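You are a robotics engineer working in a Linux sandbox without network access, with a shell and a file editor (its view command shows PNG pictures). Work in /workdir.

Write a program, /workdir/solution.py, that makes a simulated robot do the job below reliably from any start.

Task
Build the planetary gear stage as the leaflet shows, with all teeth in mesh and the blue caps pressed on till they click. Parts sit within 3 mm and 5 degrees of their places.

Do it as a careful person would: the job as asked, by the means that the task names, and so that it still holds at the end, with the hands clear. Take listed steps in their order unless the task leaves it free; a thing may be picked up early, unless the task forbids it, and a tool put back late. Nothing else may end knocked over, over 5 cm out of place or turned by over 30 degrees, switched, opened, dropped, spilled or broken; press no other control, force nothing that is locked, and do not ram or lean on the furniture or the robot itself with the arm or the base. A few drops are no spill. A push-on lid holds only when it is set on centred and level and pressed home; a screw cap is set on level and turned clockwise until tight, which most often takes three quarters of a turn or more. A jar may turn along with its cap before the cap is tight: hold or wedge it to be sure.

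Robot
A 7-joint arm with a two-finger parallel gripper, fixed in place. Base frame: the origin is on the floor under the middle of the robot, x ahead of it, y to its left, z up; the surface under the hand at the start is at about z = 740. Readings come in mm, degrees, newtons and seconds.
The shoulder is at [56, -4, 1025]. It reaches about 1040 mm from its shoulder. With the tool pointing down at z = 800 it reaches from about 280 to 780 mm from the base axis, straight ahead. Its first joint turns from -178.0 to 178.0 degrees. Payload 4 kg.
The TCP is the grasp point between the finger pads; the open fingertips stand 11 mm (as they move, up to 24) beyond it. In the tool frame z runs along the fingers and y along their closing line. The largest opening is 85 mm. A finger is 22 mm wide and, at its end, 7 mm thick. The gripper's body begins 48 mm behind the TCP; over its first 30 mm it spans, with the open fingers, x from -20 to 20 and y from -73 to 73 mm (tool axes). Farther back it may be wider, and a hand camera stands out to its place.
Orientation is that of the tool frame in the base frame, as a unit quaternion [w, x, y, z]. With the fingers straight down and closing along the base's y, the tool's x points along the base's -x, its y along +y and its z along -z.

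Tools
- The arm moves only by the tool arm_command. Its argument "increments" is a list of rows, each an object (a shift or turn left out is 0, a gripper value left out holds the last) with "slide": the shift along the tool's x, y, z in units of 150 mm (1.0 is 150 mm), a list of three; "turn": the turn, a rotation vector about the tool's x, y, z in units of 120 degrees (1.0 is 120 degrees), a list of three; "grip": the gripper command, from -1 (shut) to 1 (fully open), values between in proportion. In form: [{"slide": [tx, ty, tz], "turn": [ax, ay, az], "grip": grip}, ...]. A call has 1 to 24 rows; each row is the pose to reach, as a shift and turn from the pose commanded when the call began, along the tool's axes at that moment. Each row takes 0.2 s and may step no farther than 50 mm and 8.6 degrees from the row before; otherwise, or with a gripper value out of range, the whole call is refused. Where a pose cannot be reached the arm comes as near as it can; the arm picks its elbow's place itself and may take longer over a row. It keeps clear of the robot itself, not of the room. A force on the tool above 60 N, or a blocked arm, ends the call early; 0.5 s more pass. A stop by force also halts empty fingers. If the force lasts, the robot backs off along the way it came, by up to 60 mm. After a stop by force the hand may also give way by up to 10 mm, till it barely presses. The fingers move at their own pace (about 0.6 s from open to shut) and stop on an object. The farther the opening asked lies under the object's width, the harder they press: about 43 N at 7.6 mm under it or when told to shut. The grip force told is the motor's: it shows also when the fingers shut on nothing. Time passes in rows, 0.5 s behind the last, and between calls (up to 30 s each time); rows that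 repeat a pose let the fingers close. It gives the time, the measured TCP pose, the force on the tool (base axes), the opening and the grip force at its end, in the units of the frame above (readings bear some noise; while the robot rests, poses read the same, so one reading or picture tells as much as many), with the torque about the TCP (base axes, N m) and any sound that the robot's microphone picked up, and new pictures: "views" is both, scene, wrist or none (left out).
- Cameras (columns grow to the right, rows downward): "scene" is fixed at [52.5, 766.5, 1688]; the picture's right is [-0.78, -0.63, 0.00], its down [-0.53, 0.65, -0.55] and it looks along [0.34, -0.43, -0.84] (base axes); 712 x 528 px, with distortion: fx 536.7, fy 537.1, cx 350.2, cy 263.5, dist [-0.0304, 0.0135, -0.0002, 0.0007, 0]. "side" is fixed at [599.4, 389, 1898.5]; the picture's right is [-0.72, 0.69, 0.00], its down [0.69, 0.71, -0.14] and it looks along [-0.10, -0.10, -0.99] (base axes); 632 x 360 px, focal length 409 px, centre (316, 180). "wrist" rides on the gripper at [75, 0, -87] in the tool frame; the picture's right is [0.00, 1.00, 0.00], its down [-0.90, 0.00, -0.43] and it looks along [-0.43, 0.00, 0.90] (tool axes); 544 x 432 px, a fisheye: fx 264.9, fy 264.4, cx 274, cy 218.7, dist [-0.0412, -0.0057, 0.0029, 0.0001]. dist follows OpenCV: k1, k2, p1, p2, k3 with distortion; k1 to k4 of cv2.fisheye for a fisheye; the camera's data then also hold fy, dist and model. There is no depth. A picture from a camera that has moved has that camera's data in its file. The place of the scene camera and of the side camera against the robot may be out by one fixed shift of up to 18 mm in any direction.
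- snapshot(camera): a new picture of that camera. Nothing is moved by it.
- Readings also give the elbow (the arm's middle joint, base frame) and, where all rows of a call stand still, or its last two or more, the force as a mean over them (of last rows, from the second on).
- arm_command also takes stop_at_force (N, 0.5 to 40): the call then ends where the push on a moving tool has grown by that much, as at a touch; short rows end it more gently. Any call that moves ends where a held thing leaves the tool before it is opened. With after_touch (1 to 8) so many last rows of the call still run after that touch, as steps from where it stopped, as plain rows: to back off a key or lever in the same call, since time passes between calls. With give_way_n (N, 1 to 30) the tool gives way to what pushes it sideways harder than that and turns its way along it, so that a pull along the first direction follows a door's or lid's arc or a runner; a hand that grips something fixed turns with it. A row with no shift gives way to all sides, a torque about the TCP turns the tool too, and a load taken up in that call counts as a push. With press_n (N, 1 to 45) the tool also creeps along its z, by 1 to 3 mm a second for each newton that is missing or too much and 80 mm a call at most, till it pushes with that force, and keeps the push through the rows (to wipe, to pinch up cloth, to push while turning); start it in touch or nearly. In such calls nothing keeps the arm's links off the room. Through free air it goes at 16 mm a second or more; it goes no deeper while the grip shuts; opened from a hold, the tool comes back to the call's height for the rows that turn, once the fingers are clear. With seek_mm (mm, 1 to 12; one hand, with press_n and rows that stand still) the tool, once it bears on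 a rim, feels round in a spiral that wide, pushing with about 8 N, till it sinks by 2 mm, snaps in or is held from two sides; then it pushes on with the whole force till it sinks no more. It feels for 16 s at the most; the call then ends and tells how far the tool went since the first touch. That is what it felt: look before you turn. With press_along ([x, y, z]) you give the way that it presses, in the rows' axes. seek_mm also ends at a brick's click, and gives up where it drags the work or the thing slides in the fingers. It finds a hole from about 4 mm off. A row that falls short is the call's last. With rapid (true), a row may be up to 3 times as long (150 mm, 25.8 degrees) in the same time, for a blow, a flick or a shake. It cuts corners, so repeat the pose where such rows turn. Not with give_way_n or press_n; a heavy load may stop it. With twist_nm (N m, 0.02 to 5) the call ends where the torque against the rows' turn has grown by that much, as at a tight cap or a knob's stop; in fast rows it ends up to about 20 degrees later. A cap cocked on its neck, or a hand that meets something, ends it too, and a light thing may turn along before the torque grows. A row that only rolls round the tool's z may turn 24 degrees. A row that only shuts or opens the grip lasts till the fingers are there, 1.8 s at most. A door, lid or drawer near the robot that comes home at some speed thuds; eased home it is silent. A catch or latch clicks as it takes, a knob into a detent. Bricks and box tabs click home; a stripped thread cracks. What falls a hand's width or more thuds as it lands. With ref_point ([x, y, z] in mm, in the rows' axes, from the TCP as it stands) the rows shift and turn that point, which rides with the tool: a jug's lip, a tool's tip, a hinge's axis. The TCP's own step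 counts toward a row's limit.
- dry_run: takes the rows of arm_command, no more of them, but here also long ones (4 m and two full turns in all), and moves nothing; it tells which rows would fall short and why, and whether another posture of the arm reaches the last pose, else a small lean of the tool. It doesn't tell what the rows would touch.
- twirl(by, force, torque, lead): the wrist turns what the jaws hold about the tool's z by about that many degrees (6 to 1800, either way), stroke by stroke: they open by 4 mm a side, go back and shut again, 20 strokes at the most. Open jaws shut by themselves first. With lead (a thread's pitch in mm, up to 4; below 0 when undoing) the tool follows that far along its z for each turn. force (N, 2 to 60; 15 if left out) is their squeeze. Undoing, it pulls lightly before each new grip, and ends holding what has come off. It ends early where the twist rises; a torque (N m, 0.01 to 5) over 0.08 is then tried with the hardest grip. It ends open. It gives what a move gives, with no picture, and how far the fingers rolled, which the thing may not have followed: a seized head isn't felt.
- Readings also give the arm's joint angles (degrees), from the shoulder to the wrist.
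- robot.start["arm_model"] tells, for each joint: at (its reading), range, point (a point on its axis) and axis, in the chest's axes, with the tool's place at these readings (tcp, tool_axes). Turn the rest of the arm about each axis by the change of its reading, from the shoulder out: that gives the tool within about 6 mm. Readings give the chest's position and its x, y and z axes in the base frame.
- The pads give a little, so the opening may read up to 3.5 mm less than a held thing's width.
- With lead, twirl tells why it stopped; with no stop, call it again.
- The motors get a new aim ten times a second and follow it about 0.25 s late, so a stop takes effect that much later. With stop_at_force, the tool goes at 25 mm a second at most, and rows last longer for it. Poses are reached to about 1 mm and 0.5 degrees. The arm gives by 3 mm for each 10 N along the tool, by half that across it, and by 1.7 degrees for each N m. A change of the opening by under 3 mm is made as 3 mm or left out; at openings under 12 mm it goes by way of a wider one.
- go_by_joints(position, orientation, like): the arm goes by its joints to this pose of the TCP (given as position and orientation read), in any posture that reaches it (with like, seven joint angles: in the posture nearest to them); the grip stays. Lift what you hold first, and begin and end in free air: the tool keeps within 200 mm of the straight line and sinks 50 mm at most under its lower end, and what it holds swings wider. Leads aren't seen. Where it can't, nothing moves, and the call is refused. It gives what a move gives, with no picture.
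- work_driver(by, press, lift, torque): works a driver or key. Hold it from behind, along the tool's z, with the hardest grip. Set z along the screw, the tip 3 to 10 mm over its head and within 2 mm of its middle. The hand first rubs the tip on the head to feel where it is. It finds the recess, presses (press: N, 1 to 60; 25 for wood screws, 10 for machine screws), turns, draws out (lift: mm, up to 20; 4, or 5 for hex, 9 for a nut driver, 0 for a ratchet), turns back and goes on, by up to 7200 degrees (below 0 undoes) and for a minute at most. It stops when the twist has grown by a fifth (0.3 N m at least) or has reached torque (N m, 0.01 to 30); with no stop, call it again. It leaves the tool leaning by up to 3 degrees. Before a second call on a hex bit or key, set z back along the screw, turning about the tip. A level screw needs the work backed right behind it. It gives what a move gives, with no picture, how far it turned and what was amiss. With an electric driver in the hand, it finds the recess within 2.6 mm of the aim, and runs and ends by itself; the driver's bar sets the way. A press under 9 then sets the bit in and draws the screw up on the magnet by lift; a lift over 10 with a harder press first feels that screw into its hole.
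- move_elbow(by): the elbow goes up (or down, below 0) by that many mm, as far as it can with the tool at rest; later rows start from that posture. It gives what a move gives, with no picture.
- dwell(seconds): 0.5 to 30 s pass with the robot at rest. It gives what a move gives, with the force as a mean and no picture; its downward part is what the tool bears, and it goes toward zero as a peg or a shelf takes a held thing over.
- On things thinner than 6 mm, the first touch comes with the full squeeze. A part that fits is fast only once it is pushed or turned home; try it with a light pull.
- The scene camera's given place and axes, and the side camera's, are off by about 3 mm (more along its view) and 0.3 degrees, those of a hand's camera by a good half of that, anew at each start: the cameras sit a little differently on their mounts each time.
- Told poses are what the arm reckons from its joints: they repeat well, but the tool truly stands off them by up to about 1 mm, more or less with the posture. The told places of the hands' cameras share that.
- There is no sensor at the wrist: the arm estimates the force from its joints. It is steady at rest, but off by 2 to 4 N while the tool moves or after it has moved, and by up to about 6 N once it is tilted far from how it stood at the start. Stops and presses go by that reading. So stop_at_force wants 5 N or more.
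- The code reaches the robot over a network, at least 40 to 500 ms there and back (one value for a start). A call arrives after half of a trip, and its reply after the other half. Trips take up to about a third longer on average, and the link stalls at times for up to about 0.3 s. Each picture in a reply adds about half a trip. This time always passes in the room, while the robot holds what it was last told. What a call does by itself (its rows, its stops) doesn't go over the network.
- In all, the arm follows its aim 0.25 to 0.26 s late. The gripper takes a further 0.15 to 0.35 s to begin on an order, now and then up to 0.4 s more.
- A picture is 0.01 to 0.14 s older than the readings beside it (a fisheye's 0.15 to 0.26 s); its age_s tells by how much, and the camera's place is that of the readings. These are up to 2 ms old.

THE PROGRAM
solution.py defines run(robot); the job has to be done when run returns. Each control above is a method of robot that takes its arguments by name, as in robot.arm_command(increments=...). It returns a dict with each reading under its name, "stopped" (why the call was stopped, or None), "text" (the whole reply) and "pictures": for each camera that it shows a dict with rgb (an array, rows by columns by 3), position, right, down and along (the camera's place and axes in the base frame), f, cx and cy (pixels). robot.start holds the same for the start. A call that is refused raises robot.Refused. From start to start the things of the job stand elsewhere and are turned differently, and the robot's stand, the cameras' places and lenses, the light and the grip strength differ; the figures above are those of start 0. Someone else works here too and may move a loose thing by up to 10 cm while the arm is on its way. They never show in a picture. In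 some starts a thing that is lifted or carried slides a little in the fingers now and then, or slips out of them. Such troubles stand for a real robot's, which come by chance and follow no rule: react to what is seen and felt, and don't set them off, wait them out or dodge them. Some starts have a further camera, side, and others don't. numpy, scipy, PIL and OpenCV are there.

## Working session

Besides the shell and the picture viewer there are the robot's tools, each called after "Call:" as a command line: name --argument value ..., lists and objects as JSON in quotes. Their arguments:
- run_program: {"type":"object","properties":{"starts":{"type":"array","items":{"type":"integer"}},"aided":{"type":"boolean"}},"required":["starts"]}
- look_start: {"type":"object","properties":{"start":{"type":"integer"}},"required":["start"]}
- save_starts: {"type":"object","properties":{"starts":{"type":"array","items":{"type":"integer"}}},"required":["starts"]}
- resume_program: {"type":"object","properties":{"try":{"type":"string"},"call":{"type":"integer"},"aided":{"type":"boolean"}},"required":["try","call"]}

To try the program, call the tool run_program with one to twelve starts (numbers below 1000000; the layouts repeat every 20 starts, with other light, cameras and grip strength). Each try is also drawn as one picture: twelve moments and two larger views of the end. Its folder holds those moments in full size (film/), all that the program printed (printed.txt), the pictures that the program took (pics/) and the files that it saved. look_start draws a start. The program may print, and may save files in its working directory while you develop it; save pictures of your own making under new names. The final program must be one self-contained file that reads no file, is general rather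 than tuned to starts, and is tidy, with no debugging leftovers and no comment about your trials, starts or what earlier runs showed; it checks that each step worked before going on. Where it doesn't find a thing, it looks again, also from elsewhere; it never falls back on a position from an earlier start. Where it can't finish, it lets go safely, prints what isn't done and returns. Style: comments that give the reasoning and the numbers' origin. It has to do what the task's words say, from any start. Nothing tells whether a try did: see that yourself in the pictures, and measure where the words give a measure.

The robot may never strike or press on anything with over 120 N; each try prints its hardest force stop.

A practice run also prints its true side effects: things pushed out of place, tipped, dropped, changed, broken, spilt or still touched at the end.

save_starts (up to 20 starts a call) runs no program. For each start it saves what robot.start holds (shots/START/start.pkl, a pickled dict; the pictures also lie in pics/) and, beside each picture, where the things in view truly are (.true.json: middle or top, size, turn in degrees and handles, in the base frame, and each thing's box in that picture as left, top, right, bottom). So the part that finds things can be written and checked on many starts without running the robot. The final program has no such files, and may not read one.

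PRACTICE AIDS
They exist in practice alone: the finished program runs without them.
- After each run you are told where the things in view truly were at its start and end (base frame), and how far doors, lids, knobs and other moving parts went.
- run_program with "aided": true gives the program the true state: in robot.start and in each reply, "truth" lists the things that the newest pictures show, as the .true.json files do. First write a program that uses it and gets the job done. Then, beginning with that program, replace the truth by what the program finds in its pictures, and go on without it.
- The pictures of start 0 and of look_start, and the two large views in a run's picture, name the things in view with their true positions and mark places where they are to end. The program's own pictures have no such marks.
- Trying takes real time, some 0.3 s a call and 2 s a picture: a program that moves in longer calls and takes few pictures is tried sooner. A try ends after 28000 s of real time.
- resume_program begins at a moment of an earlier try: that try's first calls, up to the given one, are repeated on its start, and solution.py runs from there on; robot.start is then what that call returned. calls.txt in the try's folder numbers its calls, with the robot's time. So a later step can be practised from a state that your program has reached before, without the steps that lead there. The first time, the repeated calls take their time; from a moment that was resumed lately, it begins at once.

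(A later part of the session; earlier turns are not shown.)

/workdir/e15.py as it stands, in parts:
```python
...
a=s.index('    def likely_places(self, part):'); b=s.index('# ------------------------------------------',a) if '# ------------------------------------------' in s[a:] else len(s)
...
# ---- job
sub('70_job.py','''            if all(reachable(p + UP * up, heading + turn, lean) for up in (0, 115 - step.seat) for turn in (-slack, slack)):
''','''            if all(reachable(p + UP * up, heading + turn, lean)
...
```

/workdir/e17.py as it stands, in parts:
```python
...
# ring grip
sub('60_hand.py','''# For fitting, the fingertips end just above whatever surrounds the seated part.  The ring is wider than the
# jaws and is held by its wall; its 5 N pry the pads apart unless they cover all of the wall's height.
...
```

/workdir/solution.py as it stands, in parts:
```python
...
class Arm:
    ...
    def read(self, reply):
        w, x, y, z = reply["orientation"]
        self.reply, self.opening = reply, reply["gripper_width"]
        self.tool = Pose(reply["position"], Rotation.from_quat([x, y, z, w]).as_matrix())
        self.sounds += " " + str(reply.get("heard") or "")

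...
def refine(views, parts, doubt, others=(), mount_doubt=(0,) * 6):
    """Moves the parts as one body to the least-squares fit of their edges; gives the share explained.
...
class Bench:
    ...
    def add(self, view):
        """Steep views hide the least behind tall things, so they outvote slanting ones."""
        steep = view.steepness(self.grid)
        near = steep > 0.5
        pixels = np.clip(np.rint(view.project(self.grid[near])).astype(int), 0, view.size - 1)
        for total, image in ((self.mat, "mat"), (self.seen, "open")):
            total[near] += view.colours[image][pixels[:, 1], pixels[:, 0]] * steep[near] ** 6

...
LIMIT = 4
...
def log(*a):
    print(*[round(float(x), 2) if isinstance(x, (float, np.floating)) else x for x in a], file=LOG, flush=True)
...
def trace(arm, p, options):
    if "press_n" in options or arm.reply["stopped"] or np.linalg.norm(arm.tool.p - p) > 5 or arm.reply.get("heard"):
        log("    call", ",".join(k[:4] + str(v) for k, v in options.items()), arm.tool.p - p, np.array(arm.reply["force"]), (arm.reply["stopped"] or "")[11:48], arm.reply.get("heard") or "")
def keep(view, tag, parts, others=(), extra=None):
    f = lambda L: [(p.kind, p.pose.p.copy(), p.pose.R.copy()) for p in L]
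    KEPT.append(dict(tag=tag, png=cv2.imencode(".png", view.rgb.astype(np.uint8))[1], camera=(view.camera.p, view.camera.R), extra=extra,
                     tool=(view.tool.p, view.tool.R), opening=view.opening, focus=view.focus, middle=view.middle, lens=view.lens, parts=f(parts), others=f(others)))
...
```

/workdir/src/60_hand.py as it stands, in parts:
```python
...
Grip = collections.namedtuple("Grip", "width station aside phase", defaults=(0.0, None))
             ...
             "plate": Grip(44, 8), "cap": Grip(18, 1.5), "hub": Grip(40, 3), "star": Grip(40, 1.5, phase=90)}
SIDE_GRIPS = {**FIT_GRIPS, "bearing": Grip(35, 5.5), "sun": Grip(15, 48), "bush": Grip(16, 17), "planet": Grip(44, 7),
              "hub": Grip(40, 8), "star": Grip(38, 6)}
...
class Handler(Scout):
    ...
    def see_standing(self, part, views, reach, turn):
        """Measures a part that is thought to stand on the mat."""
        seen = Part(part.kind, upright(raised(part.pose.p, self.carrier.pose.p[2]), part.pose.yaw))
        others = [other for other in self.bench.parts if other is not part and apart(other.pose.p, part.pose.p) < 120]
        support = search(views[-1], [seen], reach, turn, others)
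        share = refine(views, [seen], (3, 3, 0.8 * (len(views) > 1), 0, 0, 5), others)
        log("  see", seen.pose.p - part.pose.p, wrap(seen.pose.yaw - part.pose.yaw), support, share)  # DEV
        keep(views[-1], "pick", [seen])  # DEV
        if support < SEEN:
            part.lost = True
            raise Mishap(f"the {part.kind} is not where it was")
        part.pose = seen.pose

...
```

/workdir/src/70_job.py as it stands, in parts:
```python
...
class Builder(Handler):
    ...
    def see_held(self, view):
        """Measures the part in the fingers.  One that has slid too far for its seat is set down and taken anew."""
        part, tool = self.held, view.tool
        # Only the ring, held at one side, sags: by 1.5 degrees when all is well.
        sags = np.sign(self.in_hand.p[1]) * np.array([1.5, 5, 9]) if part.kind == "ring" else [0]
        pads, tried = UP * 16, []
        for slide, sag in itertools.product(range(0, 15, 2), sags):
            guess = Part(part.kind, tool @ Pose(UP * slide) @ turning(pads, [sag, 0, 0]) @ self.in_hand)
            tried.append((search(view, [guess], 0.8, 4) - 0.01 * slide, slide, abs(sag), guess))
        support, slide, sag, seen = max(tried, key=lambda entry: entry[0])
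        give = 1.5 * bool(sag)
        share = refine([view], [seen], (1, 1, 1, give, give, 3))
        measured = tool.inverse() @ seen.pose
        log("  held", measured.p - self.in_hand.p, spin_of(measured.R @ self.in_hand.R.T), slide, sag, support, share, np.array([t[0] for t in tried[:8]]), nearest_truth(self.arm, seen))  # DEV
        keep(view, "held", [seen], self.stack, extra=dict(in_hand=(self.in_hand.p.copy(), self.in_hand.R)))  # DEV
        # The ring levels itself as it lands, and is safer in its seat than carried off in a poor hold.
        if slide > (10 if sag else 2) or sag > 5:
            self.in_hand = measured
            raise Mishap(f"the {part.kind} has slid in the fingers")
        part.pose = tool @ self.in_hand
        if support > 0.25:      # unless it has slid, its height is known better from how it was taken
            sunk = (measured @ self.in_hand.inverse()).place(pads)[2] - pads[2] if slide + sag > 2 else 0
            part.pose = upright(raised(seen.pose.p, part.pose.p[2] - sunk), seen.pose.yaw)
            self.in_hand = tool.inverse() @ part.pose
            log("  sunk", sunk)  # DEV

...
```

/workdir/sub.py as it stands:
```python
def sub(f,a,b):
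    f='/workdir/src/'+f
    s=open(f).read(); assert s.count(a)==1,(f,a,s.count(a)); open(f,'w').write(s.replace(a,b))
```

Call:
run_program --starts '[37]' --aided true

```text
start 37: the program ran to its end; ended at 434 s after 142 calls; force stops 0; side effects: none; picture: runs/044_start37/film.png
truly, at the start (base frame, mm): planet carrier middle [468.0, 338.0, 773.0], turned 118.0 degrees; sealed bearing middle [277.0, 342.0, 745.0], turned 161.0 degrees; sealed bearing middle [518.0, 94.0, 745.0], turned -136.0 degrees; sun gear middle [398.0, 216.0, 778.0], turned -37.0 degrees; bronze planet bush middle [753.0, 398.0, 755.0], turned 91.0 degrees; planet gear middle [241.0, 553.0, 752.0], turned 149.0 degrees; bronze planet bush middle [624.0, 19.0, 755.0], turned 150.0 degrees; planet gear middle [239.0, 429.0, 752.0], turned -51.0 degrees; bronze planet bush middle [673.0, -78.0, 755.0], turned 43.0 degrees; planet gear middle [139.0, 585.0, 752.0], turned -57.0 degrees; bronze planet bush middle [630.0, 394.0, 755.0], turned -48.0 degrees; planet gear middle [154.0, 710.0, 752.0], turned 99.0 degrees; ring gear middle [375.0, 518.0, 748.0], turned -43.0 degrees; carrier plate middle [272.0, 687.0, 749.0], turned -38.0 degrees; coupling hub middle [585.0, 107.0, 754.0], turned -124.0 degrees; red coupling star middle [569.0, 237.0, 746.0], turned -21.0 degrees
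truly, at the end (base frame, mm): planet carrier middle [468.0, 338.0, 773.0], turned 118.0 degrees; sealed bearing middle [468.0, 338.0, 760.0], turned 178.0 degrees; sealed bearing middle [518.0, 94.0, 745.0], turned -136.0 degrees; sun gear middle [468.0, 339.0, 792.0], turned 3.0 degrees; bronze planet bush middle [60.0, 641.0, 755.0], turned -105.0 degrees; planet gear middle [241.0, 553.0, 752.0], turned 149.0 degrees; bronze planet bush middle [452.0, 369.0, 775.0], turned -17.0 degrees; planet gear middle [239.0, 429.0, 752.0], turned -51.0 degrees; bronze planet bush middle [673.0, -78.0, 755.0], turned 43.0 degrees; planet gear middle [139.0, 585.0, 752.0], turned -57.0 degrees; bronze planet bush middle [499.0, 355.0, 775.0], turned -47.0 degrees; planet gear middle [154.0, 710.0, 752.0], turned 99.0 degrees; ring gear middle [375.0, 518.0, 748.0], turned -43.0 degrees; carrier plate middle [272.0, 687.0, 749.0], turned -38.0 degrees; coupling hub middle [585.0, 107.0, 754.0], turned -124.0 degrees; red coupling star middle [569.0, 237.0, 746.0], turned -21.0 degrees
  forced drop tip
  forced drop tip
The gear stage is built.
```

```bash
cd /workdir && grep -n "FIND\|FORCED\|MISHAP\|grasp bush\|SET DOWN\|in hand" runs/044_start37/log.txt | cut -c1-170
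```

```text
13:  in hand [ 0.48 -0.06 27.8 ] 34.1 20.5
30:  in hand [ 0.58 -0.15 76.65] 14.3 20.3
42:  grasp bush range 692 tilt 0 room 41.7 turn 0 lean 0 shift 0 (16, 14)
44:  grasp bush range 693 tilt 0 room 42.1 turn 0 lean 0 shift 0 (16, 14)
46:  in hand [ 0.18 -0.52 38.37] 16.1 20.6
58:  grasp bush range 799 tilt 0 room 16.8 turn 0 lean 18 shift 0 (16, 8)
60:  grasp bush range 799 tilt 0 room 16.8 turn 0 lean 18 shift 0 (16, 8)
62:  in hand [-6.62 -0.25 33.98] 16.1 20.5
63:  SET DOWN bush [597.56 347.35 774.51] turn -90 lean 18 True
64:  FORCED DROP tip bush [167.82  57.32 107.56] None
65:  MISHAP forced drop tip None 219.2
77:  FIND bush [635.89 421.26 755.25] 17.41 -> [636.29 422.47 749.82] 97 0.8 TRUE off [ 0.29  0.47 -0.18] tilt 97
79:  grasp bush range 707 tilt 97 room 34.8 turn 58 lean 5 shift 0 (16, 17)
80:  in hand [-15.83   0.06  17.  ] 21.1 20.5
81:  SET DOWN bush [ 28.78 639.25 771.55] turn -90 lean 12 False
93:  FIND bush [ 33.38 638.96 755.25] 17.22 -> [ 33.72 639.11 749.19] 97 0.74 TRUE off [-0.28  0.11  0.19] tilt 97
95:  grasp bush range 640 tilt 97 room 16.3 turn 88 lean 55 shift 0 (16, 17)
96:  in hand [10.82  0.18 37.  ] 15.5 20.8
97:  SET DOWN bush [ 43.29 640.   774.88] turn 89 lean -42 True
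100:  grasp bush range 563 tilt 0 room 44.3 turn 0 lean 0 shift 0 (16, 14)
102:  grasp bush range 564 tilt 0 room 45.1 turn 0 lean 0 shift 0 (16, 14)
104:  in hand [ 0.96 -0.32 37.81] 16.1 20.2
105:  FORCED DROP tip bush [ 166.35 -296.93  111.46] thud
106:  MISHAP forced drop tip None 369.7
116:  FIND bush [636.57  74.2  755.25] 16.24 -> [636.92  73.06 755.35] 0 0.94 TRUE off [0.92 0.06 0.35] tilt 0
118:  grasp bush range 582 tilt 0 room 22.2 turn 0 lean 0 shift 0 (16, 14)
120:  grasp bush range 581 tilt 0 room 21.5 turn 0 lean 0 shift 0 (16, 14)
122:  in hand [-0.56  0.35 38.4 ] 15.5 21.2
```

```bash
cd /workdir && sed -n 100,220p runs/043_start37/log.txt | grep "in hand" ; grep -h -A1 "grasp bush.*tilt \(8\|9\|10\)[0-9] " runs/0[34]*/log.txt | grep -v "^--" | paste - - | cut -c1-150 | grep -v "lean -5" | tail -20
```

```text
  in hand [-16.96  -0.18  23.6 ] 15.2 20.8
  in hand [-17.15   2.25  28.86] 7.8 20.8
  in hand [-17.45   0.24  23.2 ] 14.9 20.8
  in hand [-16.85  -0.58  24.02] 14.9 20.8
  in hand [-16.97   0.05  23.95] 15.2 20.8
  in hand [-17.61   0.25  22.94] 15.5 21.2
  in hand [-18.22   0.13  28.67] 8.1 21.3
  in hand [-17.21  -0.14  23.29] 15.5 21.0
  grasp bush range 667 tilt 97 room 1.7 turn -11 lean 45 shift 6 (16, 17)	  in hand [ 7.12 -0.22 34.7 ] 15.5 23.8
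  grasp bush range 459 tilt 97 room 16.3 turn 88 lean 55 shift 0 (16, 17)	  in hand [11.5  -0.2  37.25] 15.5 24.0
  grasp bush range 466 tilt 97 room 4.6 turn 91 lean -40 shift 0 (16, 17)	  in hand [-14.2   -0.07  33.35] 16.0 31.0
  grasp bush range 641 tilt 97 room 16.2 turn 89 lean 55 shift 0 (16, 17)	  in hand [10.59 -0.66 37.39] 15.5 20.4
  grasp bush range 707 tilt 97 room 34.8 turn 58 lean 5 shift 0 (16, 17)	  in hand [-15.83   0.06  17.  ] 21.1 20.5
  grasp bush range 640 tilt 97 room 16.3 turn 88 lean 55 shift 0 (16, 17)	  in hand [10.82  0.18 37.  ] 15.5 20.8
```

```bash
cd /workdir && python3 - <<'EOF'
from sub import sub
sub('60_hand.py', '"bush": Grip(16, 17)', '"bush": Grip(16, 19)')
EOF
cat > final.sh <<'EOF'
cd /workdir && cat src/[1-7]*.py | grep -v "# DEV" > solution.py && python3 -m py_compile solution.py && wc -l solution.py
grep -n "log(\|keep(\|trace(\|note\b\|LIMIT\|truth\|DEV\|open(" solution.py
awk 'length>120 {print "long", FNR}' solution.py
EOF
bash final.sh; python3 -m pyflakes solution.py 2>&1 | head; grep -n -i "start\b\|trial\|earlier run\|practice\|tuned" solution.py
```

```text
1706 solution.py
516:        red, blue = np.log(smooth[..., 0] / smooth[..., 1]), np.log(smooth[..., 2] / smooth[..., 1])
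python3.13: No module named pyflakes
177:        self.read(robot.start)
335:        start, way = points[:, :2] - self.centre, way[:, :2]
336:        closest = np.clip(-(start * way).sum(1) / (way * way).sum(1), enter, leave)
337:        near, *far = (np.linalg.norm(start + way * t[:, None], axis=1) for t in (closest, enter, leave))
945:    def route(self, start, goal, obstacles, radius):
948:        ranges, bearings = zip(*((apart(p, SHOULDER), bearing_of(p)) for p in (start, goal)))
952:        tracks = arc + (amplitudes @ waves)[..., None] * np.cross(UP, goal - start)
997:        told = robot.start["pictures"]["wrist"]
```

```bash
cd /workdir && python3 - <<'EOF'
import ast, collections, re
src=open('solution.py').read(); t=ast.parse(src)
words=collections.Counter(re.findall(r'[A-Za-z_][A-Za-z_0-9]*', src))
names=set()
for n in ast.walk(t):
    if isinstance(n,(ast.FunctionDef,ast.ClassDef)): names.add(n.name)
    if isinstance(n,ast.Name) and isinstance(n.ctx,ast.Store): names.add(n.id)
    if isinstance(n,ast.Attribute) and isinstance(n.ctx,ast.Store): names.add(n.attr)
    if isinstance(n,ast.Import): names|={a.asname or a.name for a in n.names}
print([n for n in names if words[n]<2])
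# locals stored but never read
for f in ast.walk(t):
    if isinstance(f,ast.FunctionDef):
        st={n.id for n in ast.walk(f) if isinstance(n,ast.Name) and isinstance(n.ctx,ast.Store)}
        ld={n.id for n in ast.walk(f) if isinstance(n,ast.Name) and isinstance(n.ctx,ast.Load)}
        args={a.arg for a in f.args.args}
        if (st|args)-ld-{'_','self'}: print(f.name,(st|args)-ld-{'_','self'})
import builtins
allst={n.id for n in ast.walk(t) if isinstance(n,ast.Name) and isinstance(n.ctx,ast.Store)}|names|{a.arg for n in ast.walk(t) if isinstance(n,ast.arguments) for a in n.args+n.kwonlyargs+[x for x in (n.vararg,n.kwarg) if x]}|{'ndimage','Rotation','mishap','reason'}
print('undefined',{n.id for n in ast.walk(t) if isinstance(n,ast.Name)}-allst-set(dir(builtins)))
EOF
```

```text
['run', '__matmul__']
see_standing {'share'}
see_held {'share'}
undefined set()
```

```bash
cd /workdir && python3 - <<'EOF'
from sub import sub
sub('60_hand.py', '        share = refine(views, [seen], (3, 3, 0.8', '        refine(views, [seen], (3, 3, 0.8')
sub('60_hand.py', 'part.pose.yaw), support, share)  # DEV', 'part.pose.yaw), support)  # DEV')
sub('70_job.py', '        share = refine([view], [seen], (1, 1, 1, give', '        refine([view], [seen], (1, 1, 1, give')
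sub('70_job.py', 'slide, sag, support, share, np.array', 'slide, sag, support, np.array')
EOF
bash final.sh; cp solution.py final_a.py
```

```text
1706 solution.py
516:        red, blue = np.log(smooth[..., 0] / smooth[..., 1]), np.log(smooth[..., 2] / smooth[..., 1])
```

Call:
run_program --starts '[203,217,228,234,245]' --aided false

```text
start 203: the program ran to its end; ended at 1088 s after 386 calls; force stops 0; side effects: none; picture: runs/045_start203/film.png
truly, at the start (base frame, mm): planet carrier middle [437.0, 329.0, 773.0], turned -49.0 degrees; sealed bearing middle [662.0, 324.0, 745.0], turned -104.0 degrees; sealed bearing middle [289.0, 478.0, 745.0], turned 157.0 degrees; sun gear middle [662.0, 237.0, 778.0], turned 57.0 degrees; bronze planet bush middle [497.0, 187.0, 755.0], turned -63.0 degrees; planet gear middle [49.0, 601.0, 752.0], turned 117.0 degrees; bronze planet bush middle [663.0, -8.0, 755.0], turned 94.0 degrees; planet gear middle [272.0, 286.0, 752.0], turned -66.0 degrees; bronze planet bush middle [834.0, 274.0, 755.0], turned 51.0 degrees; planet gear middle [410.0, 507.0, 752.0], turned -81.0 degrees; bronze planet bush middle [312.0, 212.0, 755.0], turned 0.0 degrees; planet gear middle [144.0, 742.0, 752.0], turned 180.0 degrees; ring gear middle [183.0, 554.0, 748.0], turned -36.0 degrees; carrier plate middle [212.0, 367.0, 749.0], turned 37.0 degrees; coupling hub middle [550.0, 389.0, 754.0], turned -31.0 degrees; red coupling star middle [745.0, -67.0, 746.0], turned -129.0 degrees
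truly, at the end (base frame, mm): planet carrier middle [437.0, 329.0, 773.0], turned -49.0 degrees; sealed bearing middle [438.0, 329.0, 807.0], turned -49.0 degrees; sealed bearing middle [437.0, 329.0, 759.0], turned 179.0 degrees; sun gear middle [438.0, 329.0, 792.0], turned 125.0 degrees; bronze planet bush middle [463.0, 352.0, 775.0], turned -46.0 degrees; planet gear middle [411.0, 306.0, 778.0], turned 113.0 degrees; bronze planet bush middle [460.0, 303.0, 775.0], turned 47.0 degrees; planet gear middle [463.0, 352.0, 778.0], turned -87.0 degrees; bronze planet bush middle [411.0, 306.0, 775.0], turned -128.0 degrees; planet gear middle [414.0, 355.0, 778.0], turned 2.0 degrees; bronze planet bush middle [414.0, 355.0, 775.0], turned 87.0 degrees; planet gear middle [461.0, 303.0, 778.0], turned 46.0 degrees; ring gear middle [437.0, 329.0, 774.0], turned -30.0 degrees; carrier plate middle [437.0, 329.0, 800.0], turned 41.0 degrees; coupling hub middle [437.0, 329.0, 827.0], turned 41.0 degrees; red coupling star middle [438.0, 330.0, 837.0], turned -79.0 degrees
  the part slipped
  the part slipped
  the planet is not where it was
The gear stage is built.

start 217: the program ran to its end; ended at 1040 s after 352 calls; force stops 0; side effects: none; picture: runs/045_start217/film.png
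truly, at the start (base frame, mm): planet carrier middle [468.0, 338.0, 773.0], turned 118.0 degrees; sealed bearing middle [277.0, 342.0, 745.0], turned 161.0 degrees; sealed bearing middle [518.0, 94.0, 745.0], turned -136.0 degrees; sun gear middle [398.0, 216.0, 778.0], turned -37.0 degrees; bronze planet bush middle [753.0, 398.0, 755.0], turned 91.0 degrees; planet gear middle [241.0, 553.0, 752.0], turned 149.0 degrees; bronze planet bush middle [624.0, 19.0, 755.0], turned 151.0 degrees; planet gear middle [239.0, 429.0, 752.0], turned -51.0 degrees; bronze planet bush middle [673.0, -78.0, 755.0], turned 43.0 degrees; planet gear middle [139.0, 585.0, 752.0], turned -57.0 degrees; bronze planet bush middle [630.0, 394.0, 755.0], turned -48.0 degrees; planet gear middle [154.0, 710.0, 752.0], turned 99.0 degrees; ring gear middle [375.0, 518.0, 748.0], turned -43.0 degrees; carrier plate middle [272.0, 687.0, 749.0], turned -38.0 degrees; coupling hub middle [585.0, 107.0, 754.0], turned -124.0 degrees; red coupling star middle [569.0, 237.0, 746.0], turned -21.0 degrees
truly, at the end (base frame, mm): planet carrier middle [468.0, 338.0, 773.0], turned 118.0 degrees; sealed bearing middle [468.0, 339.0, 759.0], turned 177.0 degrees; sealed bearing middle [469.0, 339.0, 807.0], turned -75.0 degrees; sun gear middle [468.0, 338.0, 792.0], turned -1.0 degrees; bronze planet bush middle [452.0, 369.0, 775.0], turned 89.0 degrees; planet gear middle [453.0, 370.0, 778.0], turned -156.0 degrees; bronze planet bush middle [437.0, 322.0, 775.0], turned -13.0 degrees; planet gear middle [500.0, 355.0, 778.0], turned -88.0 degrees; bronze planet bush middle [485.0, 308.0, 775.0], turned -11.0 degrees; planet gear middle [437.0, 323.0, 778.0], turned 48.0 degrees; bronze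 planet bush middle [500.0, 355.0, 775.0], turned -54.0 degrees; planet gear middle [484.0, 308.0, 778.0], turned -41.0 degrees; ring gear middle [469.0, 339.0, 774.0], turned -23.0 degrees; carrier plate middle [469.0, 339.0, 800.0], turned -62.0 degrees; coupling hub middle [469.0, 338.0, 827.0], turned -63.0 degrees; red coupling star middle [469.0, 339.0, 837.0], turned -3.0 degrees
The gear stage is built.

start 228: the program ran to its end; ended at 945 s after 354 calls; force stops 0; side effects: none; picture: runs/045_start228/film.png
truly, at the start (base frame, mm): planet carrier middle [430.0, 376.0, 773.0], turned 137.0 degrees; sealed bearing middle [307.0, 328.0, 745.0], turned -109.0 degrees; sealed bearing middle [606.0, 90.0, 745.0], turned 85.0 degrees; sun gear middle [376.0, 217.0, 778.0], turned 29.0 degrees; bronze planet bush middle [839.0, 139.0, 755.0], turned -159.0 degrees; planet gear middle [204.0, 633.0, 752.0], turned 80.0 degrees; bronze planet bush middle [650.0, -32.0, 755.0], turned -53.0 degrees; planet gear middle [224.0, 501.0, 752.0], turned -102.0 degrees; bronze planet bush middle [716.0, 351.0, 755.0], turned -147.0 degrees; planet gear middle [115.0, 470.0, 752.0], turned -6.0 degrees; bronze planet bush middle [499.0, 167.0, 755.0], turned 5.0 degrees; planet gear middle [137.0, 558.0, 752.0], turned -179.0 degrees; ring gear middle [327.0, 567.0, 748.0], turned 41.0 degrees; carrier plate middle [197.0, 393.0, 749.0], turned 137.0 degrees; coupling hub middle [549.0, 465.0, 754.0], turned -55.0 degrees; red coupling star middle [816.0, 80.0, 746.0], turned 69.0 degrees
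truly, at the end (base frame, mm): planet carrier middle [430.0, 376.0, 773.0], turned 137.0 degrees; sealed bearing middle [430.0, 376.0, 759.0], turned -165.0 degrees; sealed bearing middle [430.0, 376.0, 807.0], turned 77.0 degrees; sun gear middle [430.0, 376.0, 792.0], turned -13.0 degrees; bronze planet bush middle [406.0, 351.0, 775.0], turned 79.0 degrees; planet gear middle [405.0, 400.0, 778.0], turned 137.0 degrees; bronze planet bush middle [405.0, 400.0, 775.0], turned 91.0 degrees; planet gear middle [455.0, 352.0, 778.0], turned 157.0 degrees; bronze planet bush middle [454.0, 402.0, 775.0], turned -125.0 degrees; planet gear middle [454.0, 402.0, 778.0], turned -44.0 degrees; bronze planet bush middle [455.0, 352.0, 775.0], turned -56.0 degrees; planet gear middle [406.0, 351.0, 778.0], turned -1.0 degrees; ring gear middle [429.0, 376.0, 774.0], turned 62.0 degrees; carrier plate middle [430.0, 376.0, 800.0], turned 47.0 degrees; coupling hub middle [430.0, 376.0, 827.0], turned -98.0 degrees; red coupling star middle [431.0, 377.0, 837.0], turned 82.0 degrees
  the bush is not where it was
  the cap is not where it was
The gear stage is built.

start 234: the program ran to its end; ended at 992 s after 343 calls; force stops 0; side effects: none; picture: runs/045_start234/film.png
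truly, at the start (base frame, mm): planet carrier middle [529.0, 330.0, 773.0], turned -38.0 degrees; sealed bearing middle [704.0, 97.0, 745.0], turned 59.0 degrees; sealed bearing middle [391.0, 220.0, 745.0], turned -90.0 degrees; sun gear middle [817.0, -79.0, 778.0], turned -29.0 degrees; bronze planet bush middle [547.0, 22.0, 755.0], turned -56.0 degrees; planet gear middle [282.0, 598.0, 752.0], turned 110.0 degrees; bronze planet bush middle [483.0, 200.0, 755.0], turned 105.0 degrees; planet gear middle [222.0, 466.0, 752.0], turned 25.0 degrees; bronze planet bush middle [647.0, 43.0, 755.0], turned -80.0 degrees; planet gear middle [322.0, 536.0, 752.0], turned 43.0 degrees; bronze planet bush middle [552.0, 103.0, 755.0], turned -135.0 degrees; planet gear middle [157.0, 346.0, 752.0], turned -50.0 degrees; ring gear middle [403.0, 457.0, 748.0], turned -39.0 degrees; carrier plate middle [280.0, 385.0, 749.0], turned -135.0 degrees; coupling hub middle [517.0, 146.0, 754.0], turned -46.0 degrees; red coupling star middle [740.0, -147.0, 746.0], turned -98.0 degrees
truly, at the end (base frame, mm): planet carrier middle [529.0, 330.0, 773.0], turned -38.0 degrees; sealed bearing middle [529.0, 331.0, 807.0], turned 56.0 degrees; sealed bearing middle [529.0, 331.0, 759.0], turned -146.0 degrees; sun gear middle [529.0, 331.0, 792.0], turned -11.0 degrees; bronze planet bush middle [501.0, 352.0, 775.0], turned 83.0 degrees; planet gear middle [501.0, 352.0, 778.0], turned -170.0 degrees; bronze planet bush middle [557.0, 309.0, 775.0], turned 38.0 degrees; planet gear middle [550.0, 358.0, 778.0], turned 9.0 degrees; bronze planet bush middle [508.0, 303.0, 775.0], turned 158.0 degrees; planet gear middle [556.0, 310.0, 778.0], turned -59.0 degrees; bronze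 planet bush middle [550.0, 358.0, 775.0], turned -76.0 degrees; planet gear middle [508.0, 303.0, 778.0], turned 145.0 degrees; ring gear middle [529.0, 331.0, 774.0], turned -78.0 degrees; carrier plate middle [529.0, 331.0, 800.0], turned 142.0 degrees; coupling hub middle [529.0, 331.0, 827.0], turned -58.0 degrees; red coupling star middle [530.0, 332.0, 837.0], turned 3.0 degrees
  the bearing is not where it was
The gear stage is built.

start 245: the program ran to its end; ended at 916 s after 352 calls; force stops 0; side effects: none; picture: runs/045_start245/film.png
truly, at the start (base frame, mm): planet carrier middle [606.0, 206.0, 773.0], turned -170.0 degrees; sealed bearing middle [397.0, 157.0, 745.0], turned -111.0 degrees; sealed bearing middle [471.0, 120.0, 745.0], turned -34.0 degrees; sun gear middle [723.0, -146.0, 778.0], turned 99.0 degrees; bronze planet bush middle [571.0, 56.0, 755.0], turned 109.0 degrees; planet gear middle [589.0, 590.0, 752.0], turned 115.0 degrees; bronze planet bush middle [455.0, -160.0, 755.0], turned -141.0 degrees; planet gear middle [507.0, 513.0, 752.0], turned 136.0 degrees; bronze planet bush middle [480.0, -113.0, 755.0], turned -75.0 degrees; planet gear middle [485.0, 601.0, 752.0], turned -4.0 degrees; bronze planet bush middle [523.0, -212.0, 755.0], turned 110.0 degrees; planet gear middle [548.0, 708.0, 752.0], turned 36.0 degrees; ring gear middle [595.0, 381.0, 748.0], turned 0.0 degrees; carrier plate middle [445.0, 344.0, 749.0], turned -107.0 degrees; coupling hub middle [586.0, -288.0, 754.0], turned -148.0 degrees; red coupling star middle [583.0, -49.0, 746.0], turned -6.0 degrees
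truly, at the end (base frame, mm): planet carrier middle [606.0, 206.0, 773.0], turned -170.0 degrees; sealed bearing middle [606.0, 206.0, 807.0], turned -62.0 degrees; sealed bearing middle [606.0, 206.0, 759.0], turned 5.0 degrees; sun gear middle [606.0, 206.0, 792.0], turned 160.0 degrees; bronze planet bush middle [641.0, 212.0, 775.0], turned 112.0 degrees; planet gear middle [601.0, 240.0, 778.0], turned 164.0 degrees; bronze planet bush middle [572.0, 200.0, 775.0], turned 88.0 degrees; planet gear middle [641.0, 212.0, 778.0], turned 98.0 degrees; bronze planet bush middle [601.0, 240.0, 775.0], turned 40.0 degrees; planet gear middle [572.0, 201.0, 778.0], turned 120.0 degrees; bronze planet bush middle [612.0, 171.0, 775.0], turned 55.0 degrees; planet gear middle [612.0, 171.0, 778.0], turned -104.0 degrees; ring gear middle [607.0, 206.0, 774.0], turned 25.0 degrees; carrier plate middle [606.0, 206.0, 800.0], turned -81.0 degrees; coupling hub middle [606.0, 206.0, 827.0], turned -65.0 degrees; red coupling star middle [607.0, 206.0, 837.0], turned -5.0 degrees
  the bush is not where it was
The gear stage is built.
```

```bash
cd /workdir && cat > ends.py <<'EOF'
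import sys, glob, cv2, numpy as np
ims=[]
for d in sorted(glob.glob(f'runs/{sys.argv[1]}_*')):
    last=sorted(glob.glob(d+'/pics/*_wrist.png'))[-1]
    im=cv2.imread(last)[40:330,130:420]
    im=cv2.resize(im,(400,400),interpolation=cv2.INTER_CUBIC)
    cv2.putText(im,d[5:],(5,18),0,0.6,(0,255,255),2); ims.append(im)
n=3 if len(ims)<7 else 4
ims+=[ims[0]*0]*(-len(ims)%n)
cv2.imwrite('ends.png',np.vstack([np.hstack(ims[k:k+n]) for k in range(0,len(ims),n)]))
EOF
python3 ends.py 045; cat runs/045_start217/calls.txt | grep -c snap; tail -3 runs/045_start217/calls.txt | cut -c1-200
```

```text
0
350 1028.7 s arm_command
351 1030.1 s arm_command
352 1039.9 s arm_command
```

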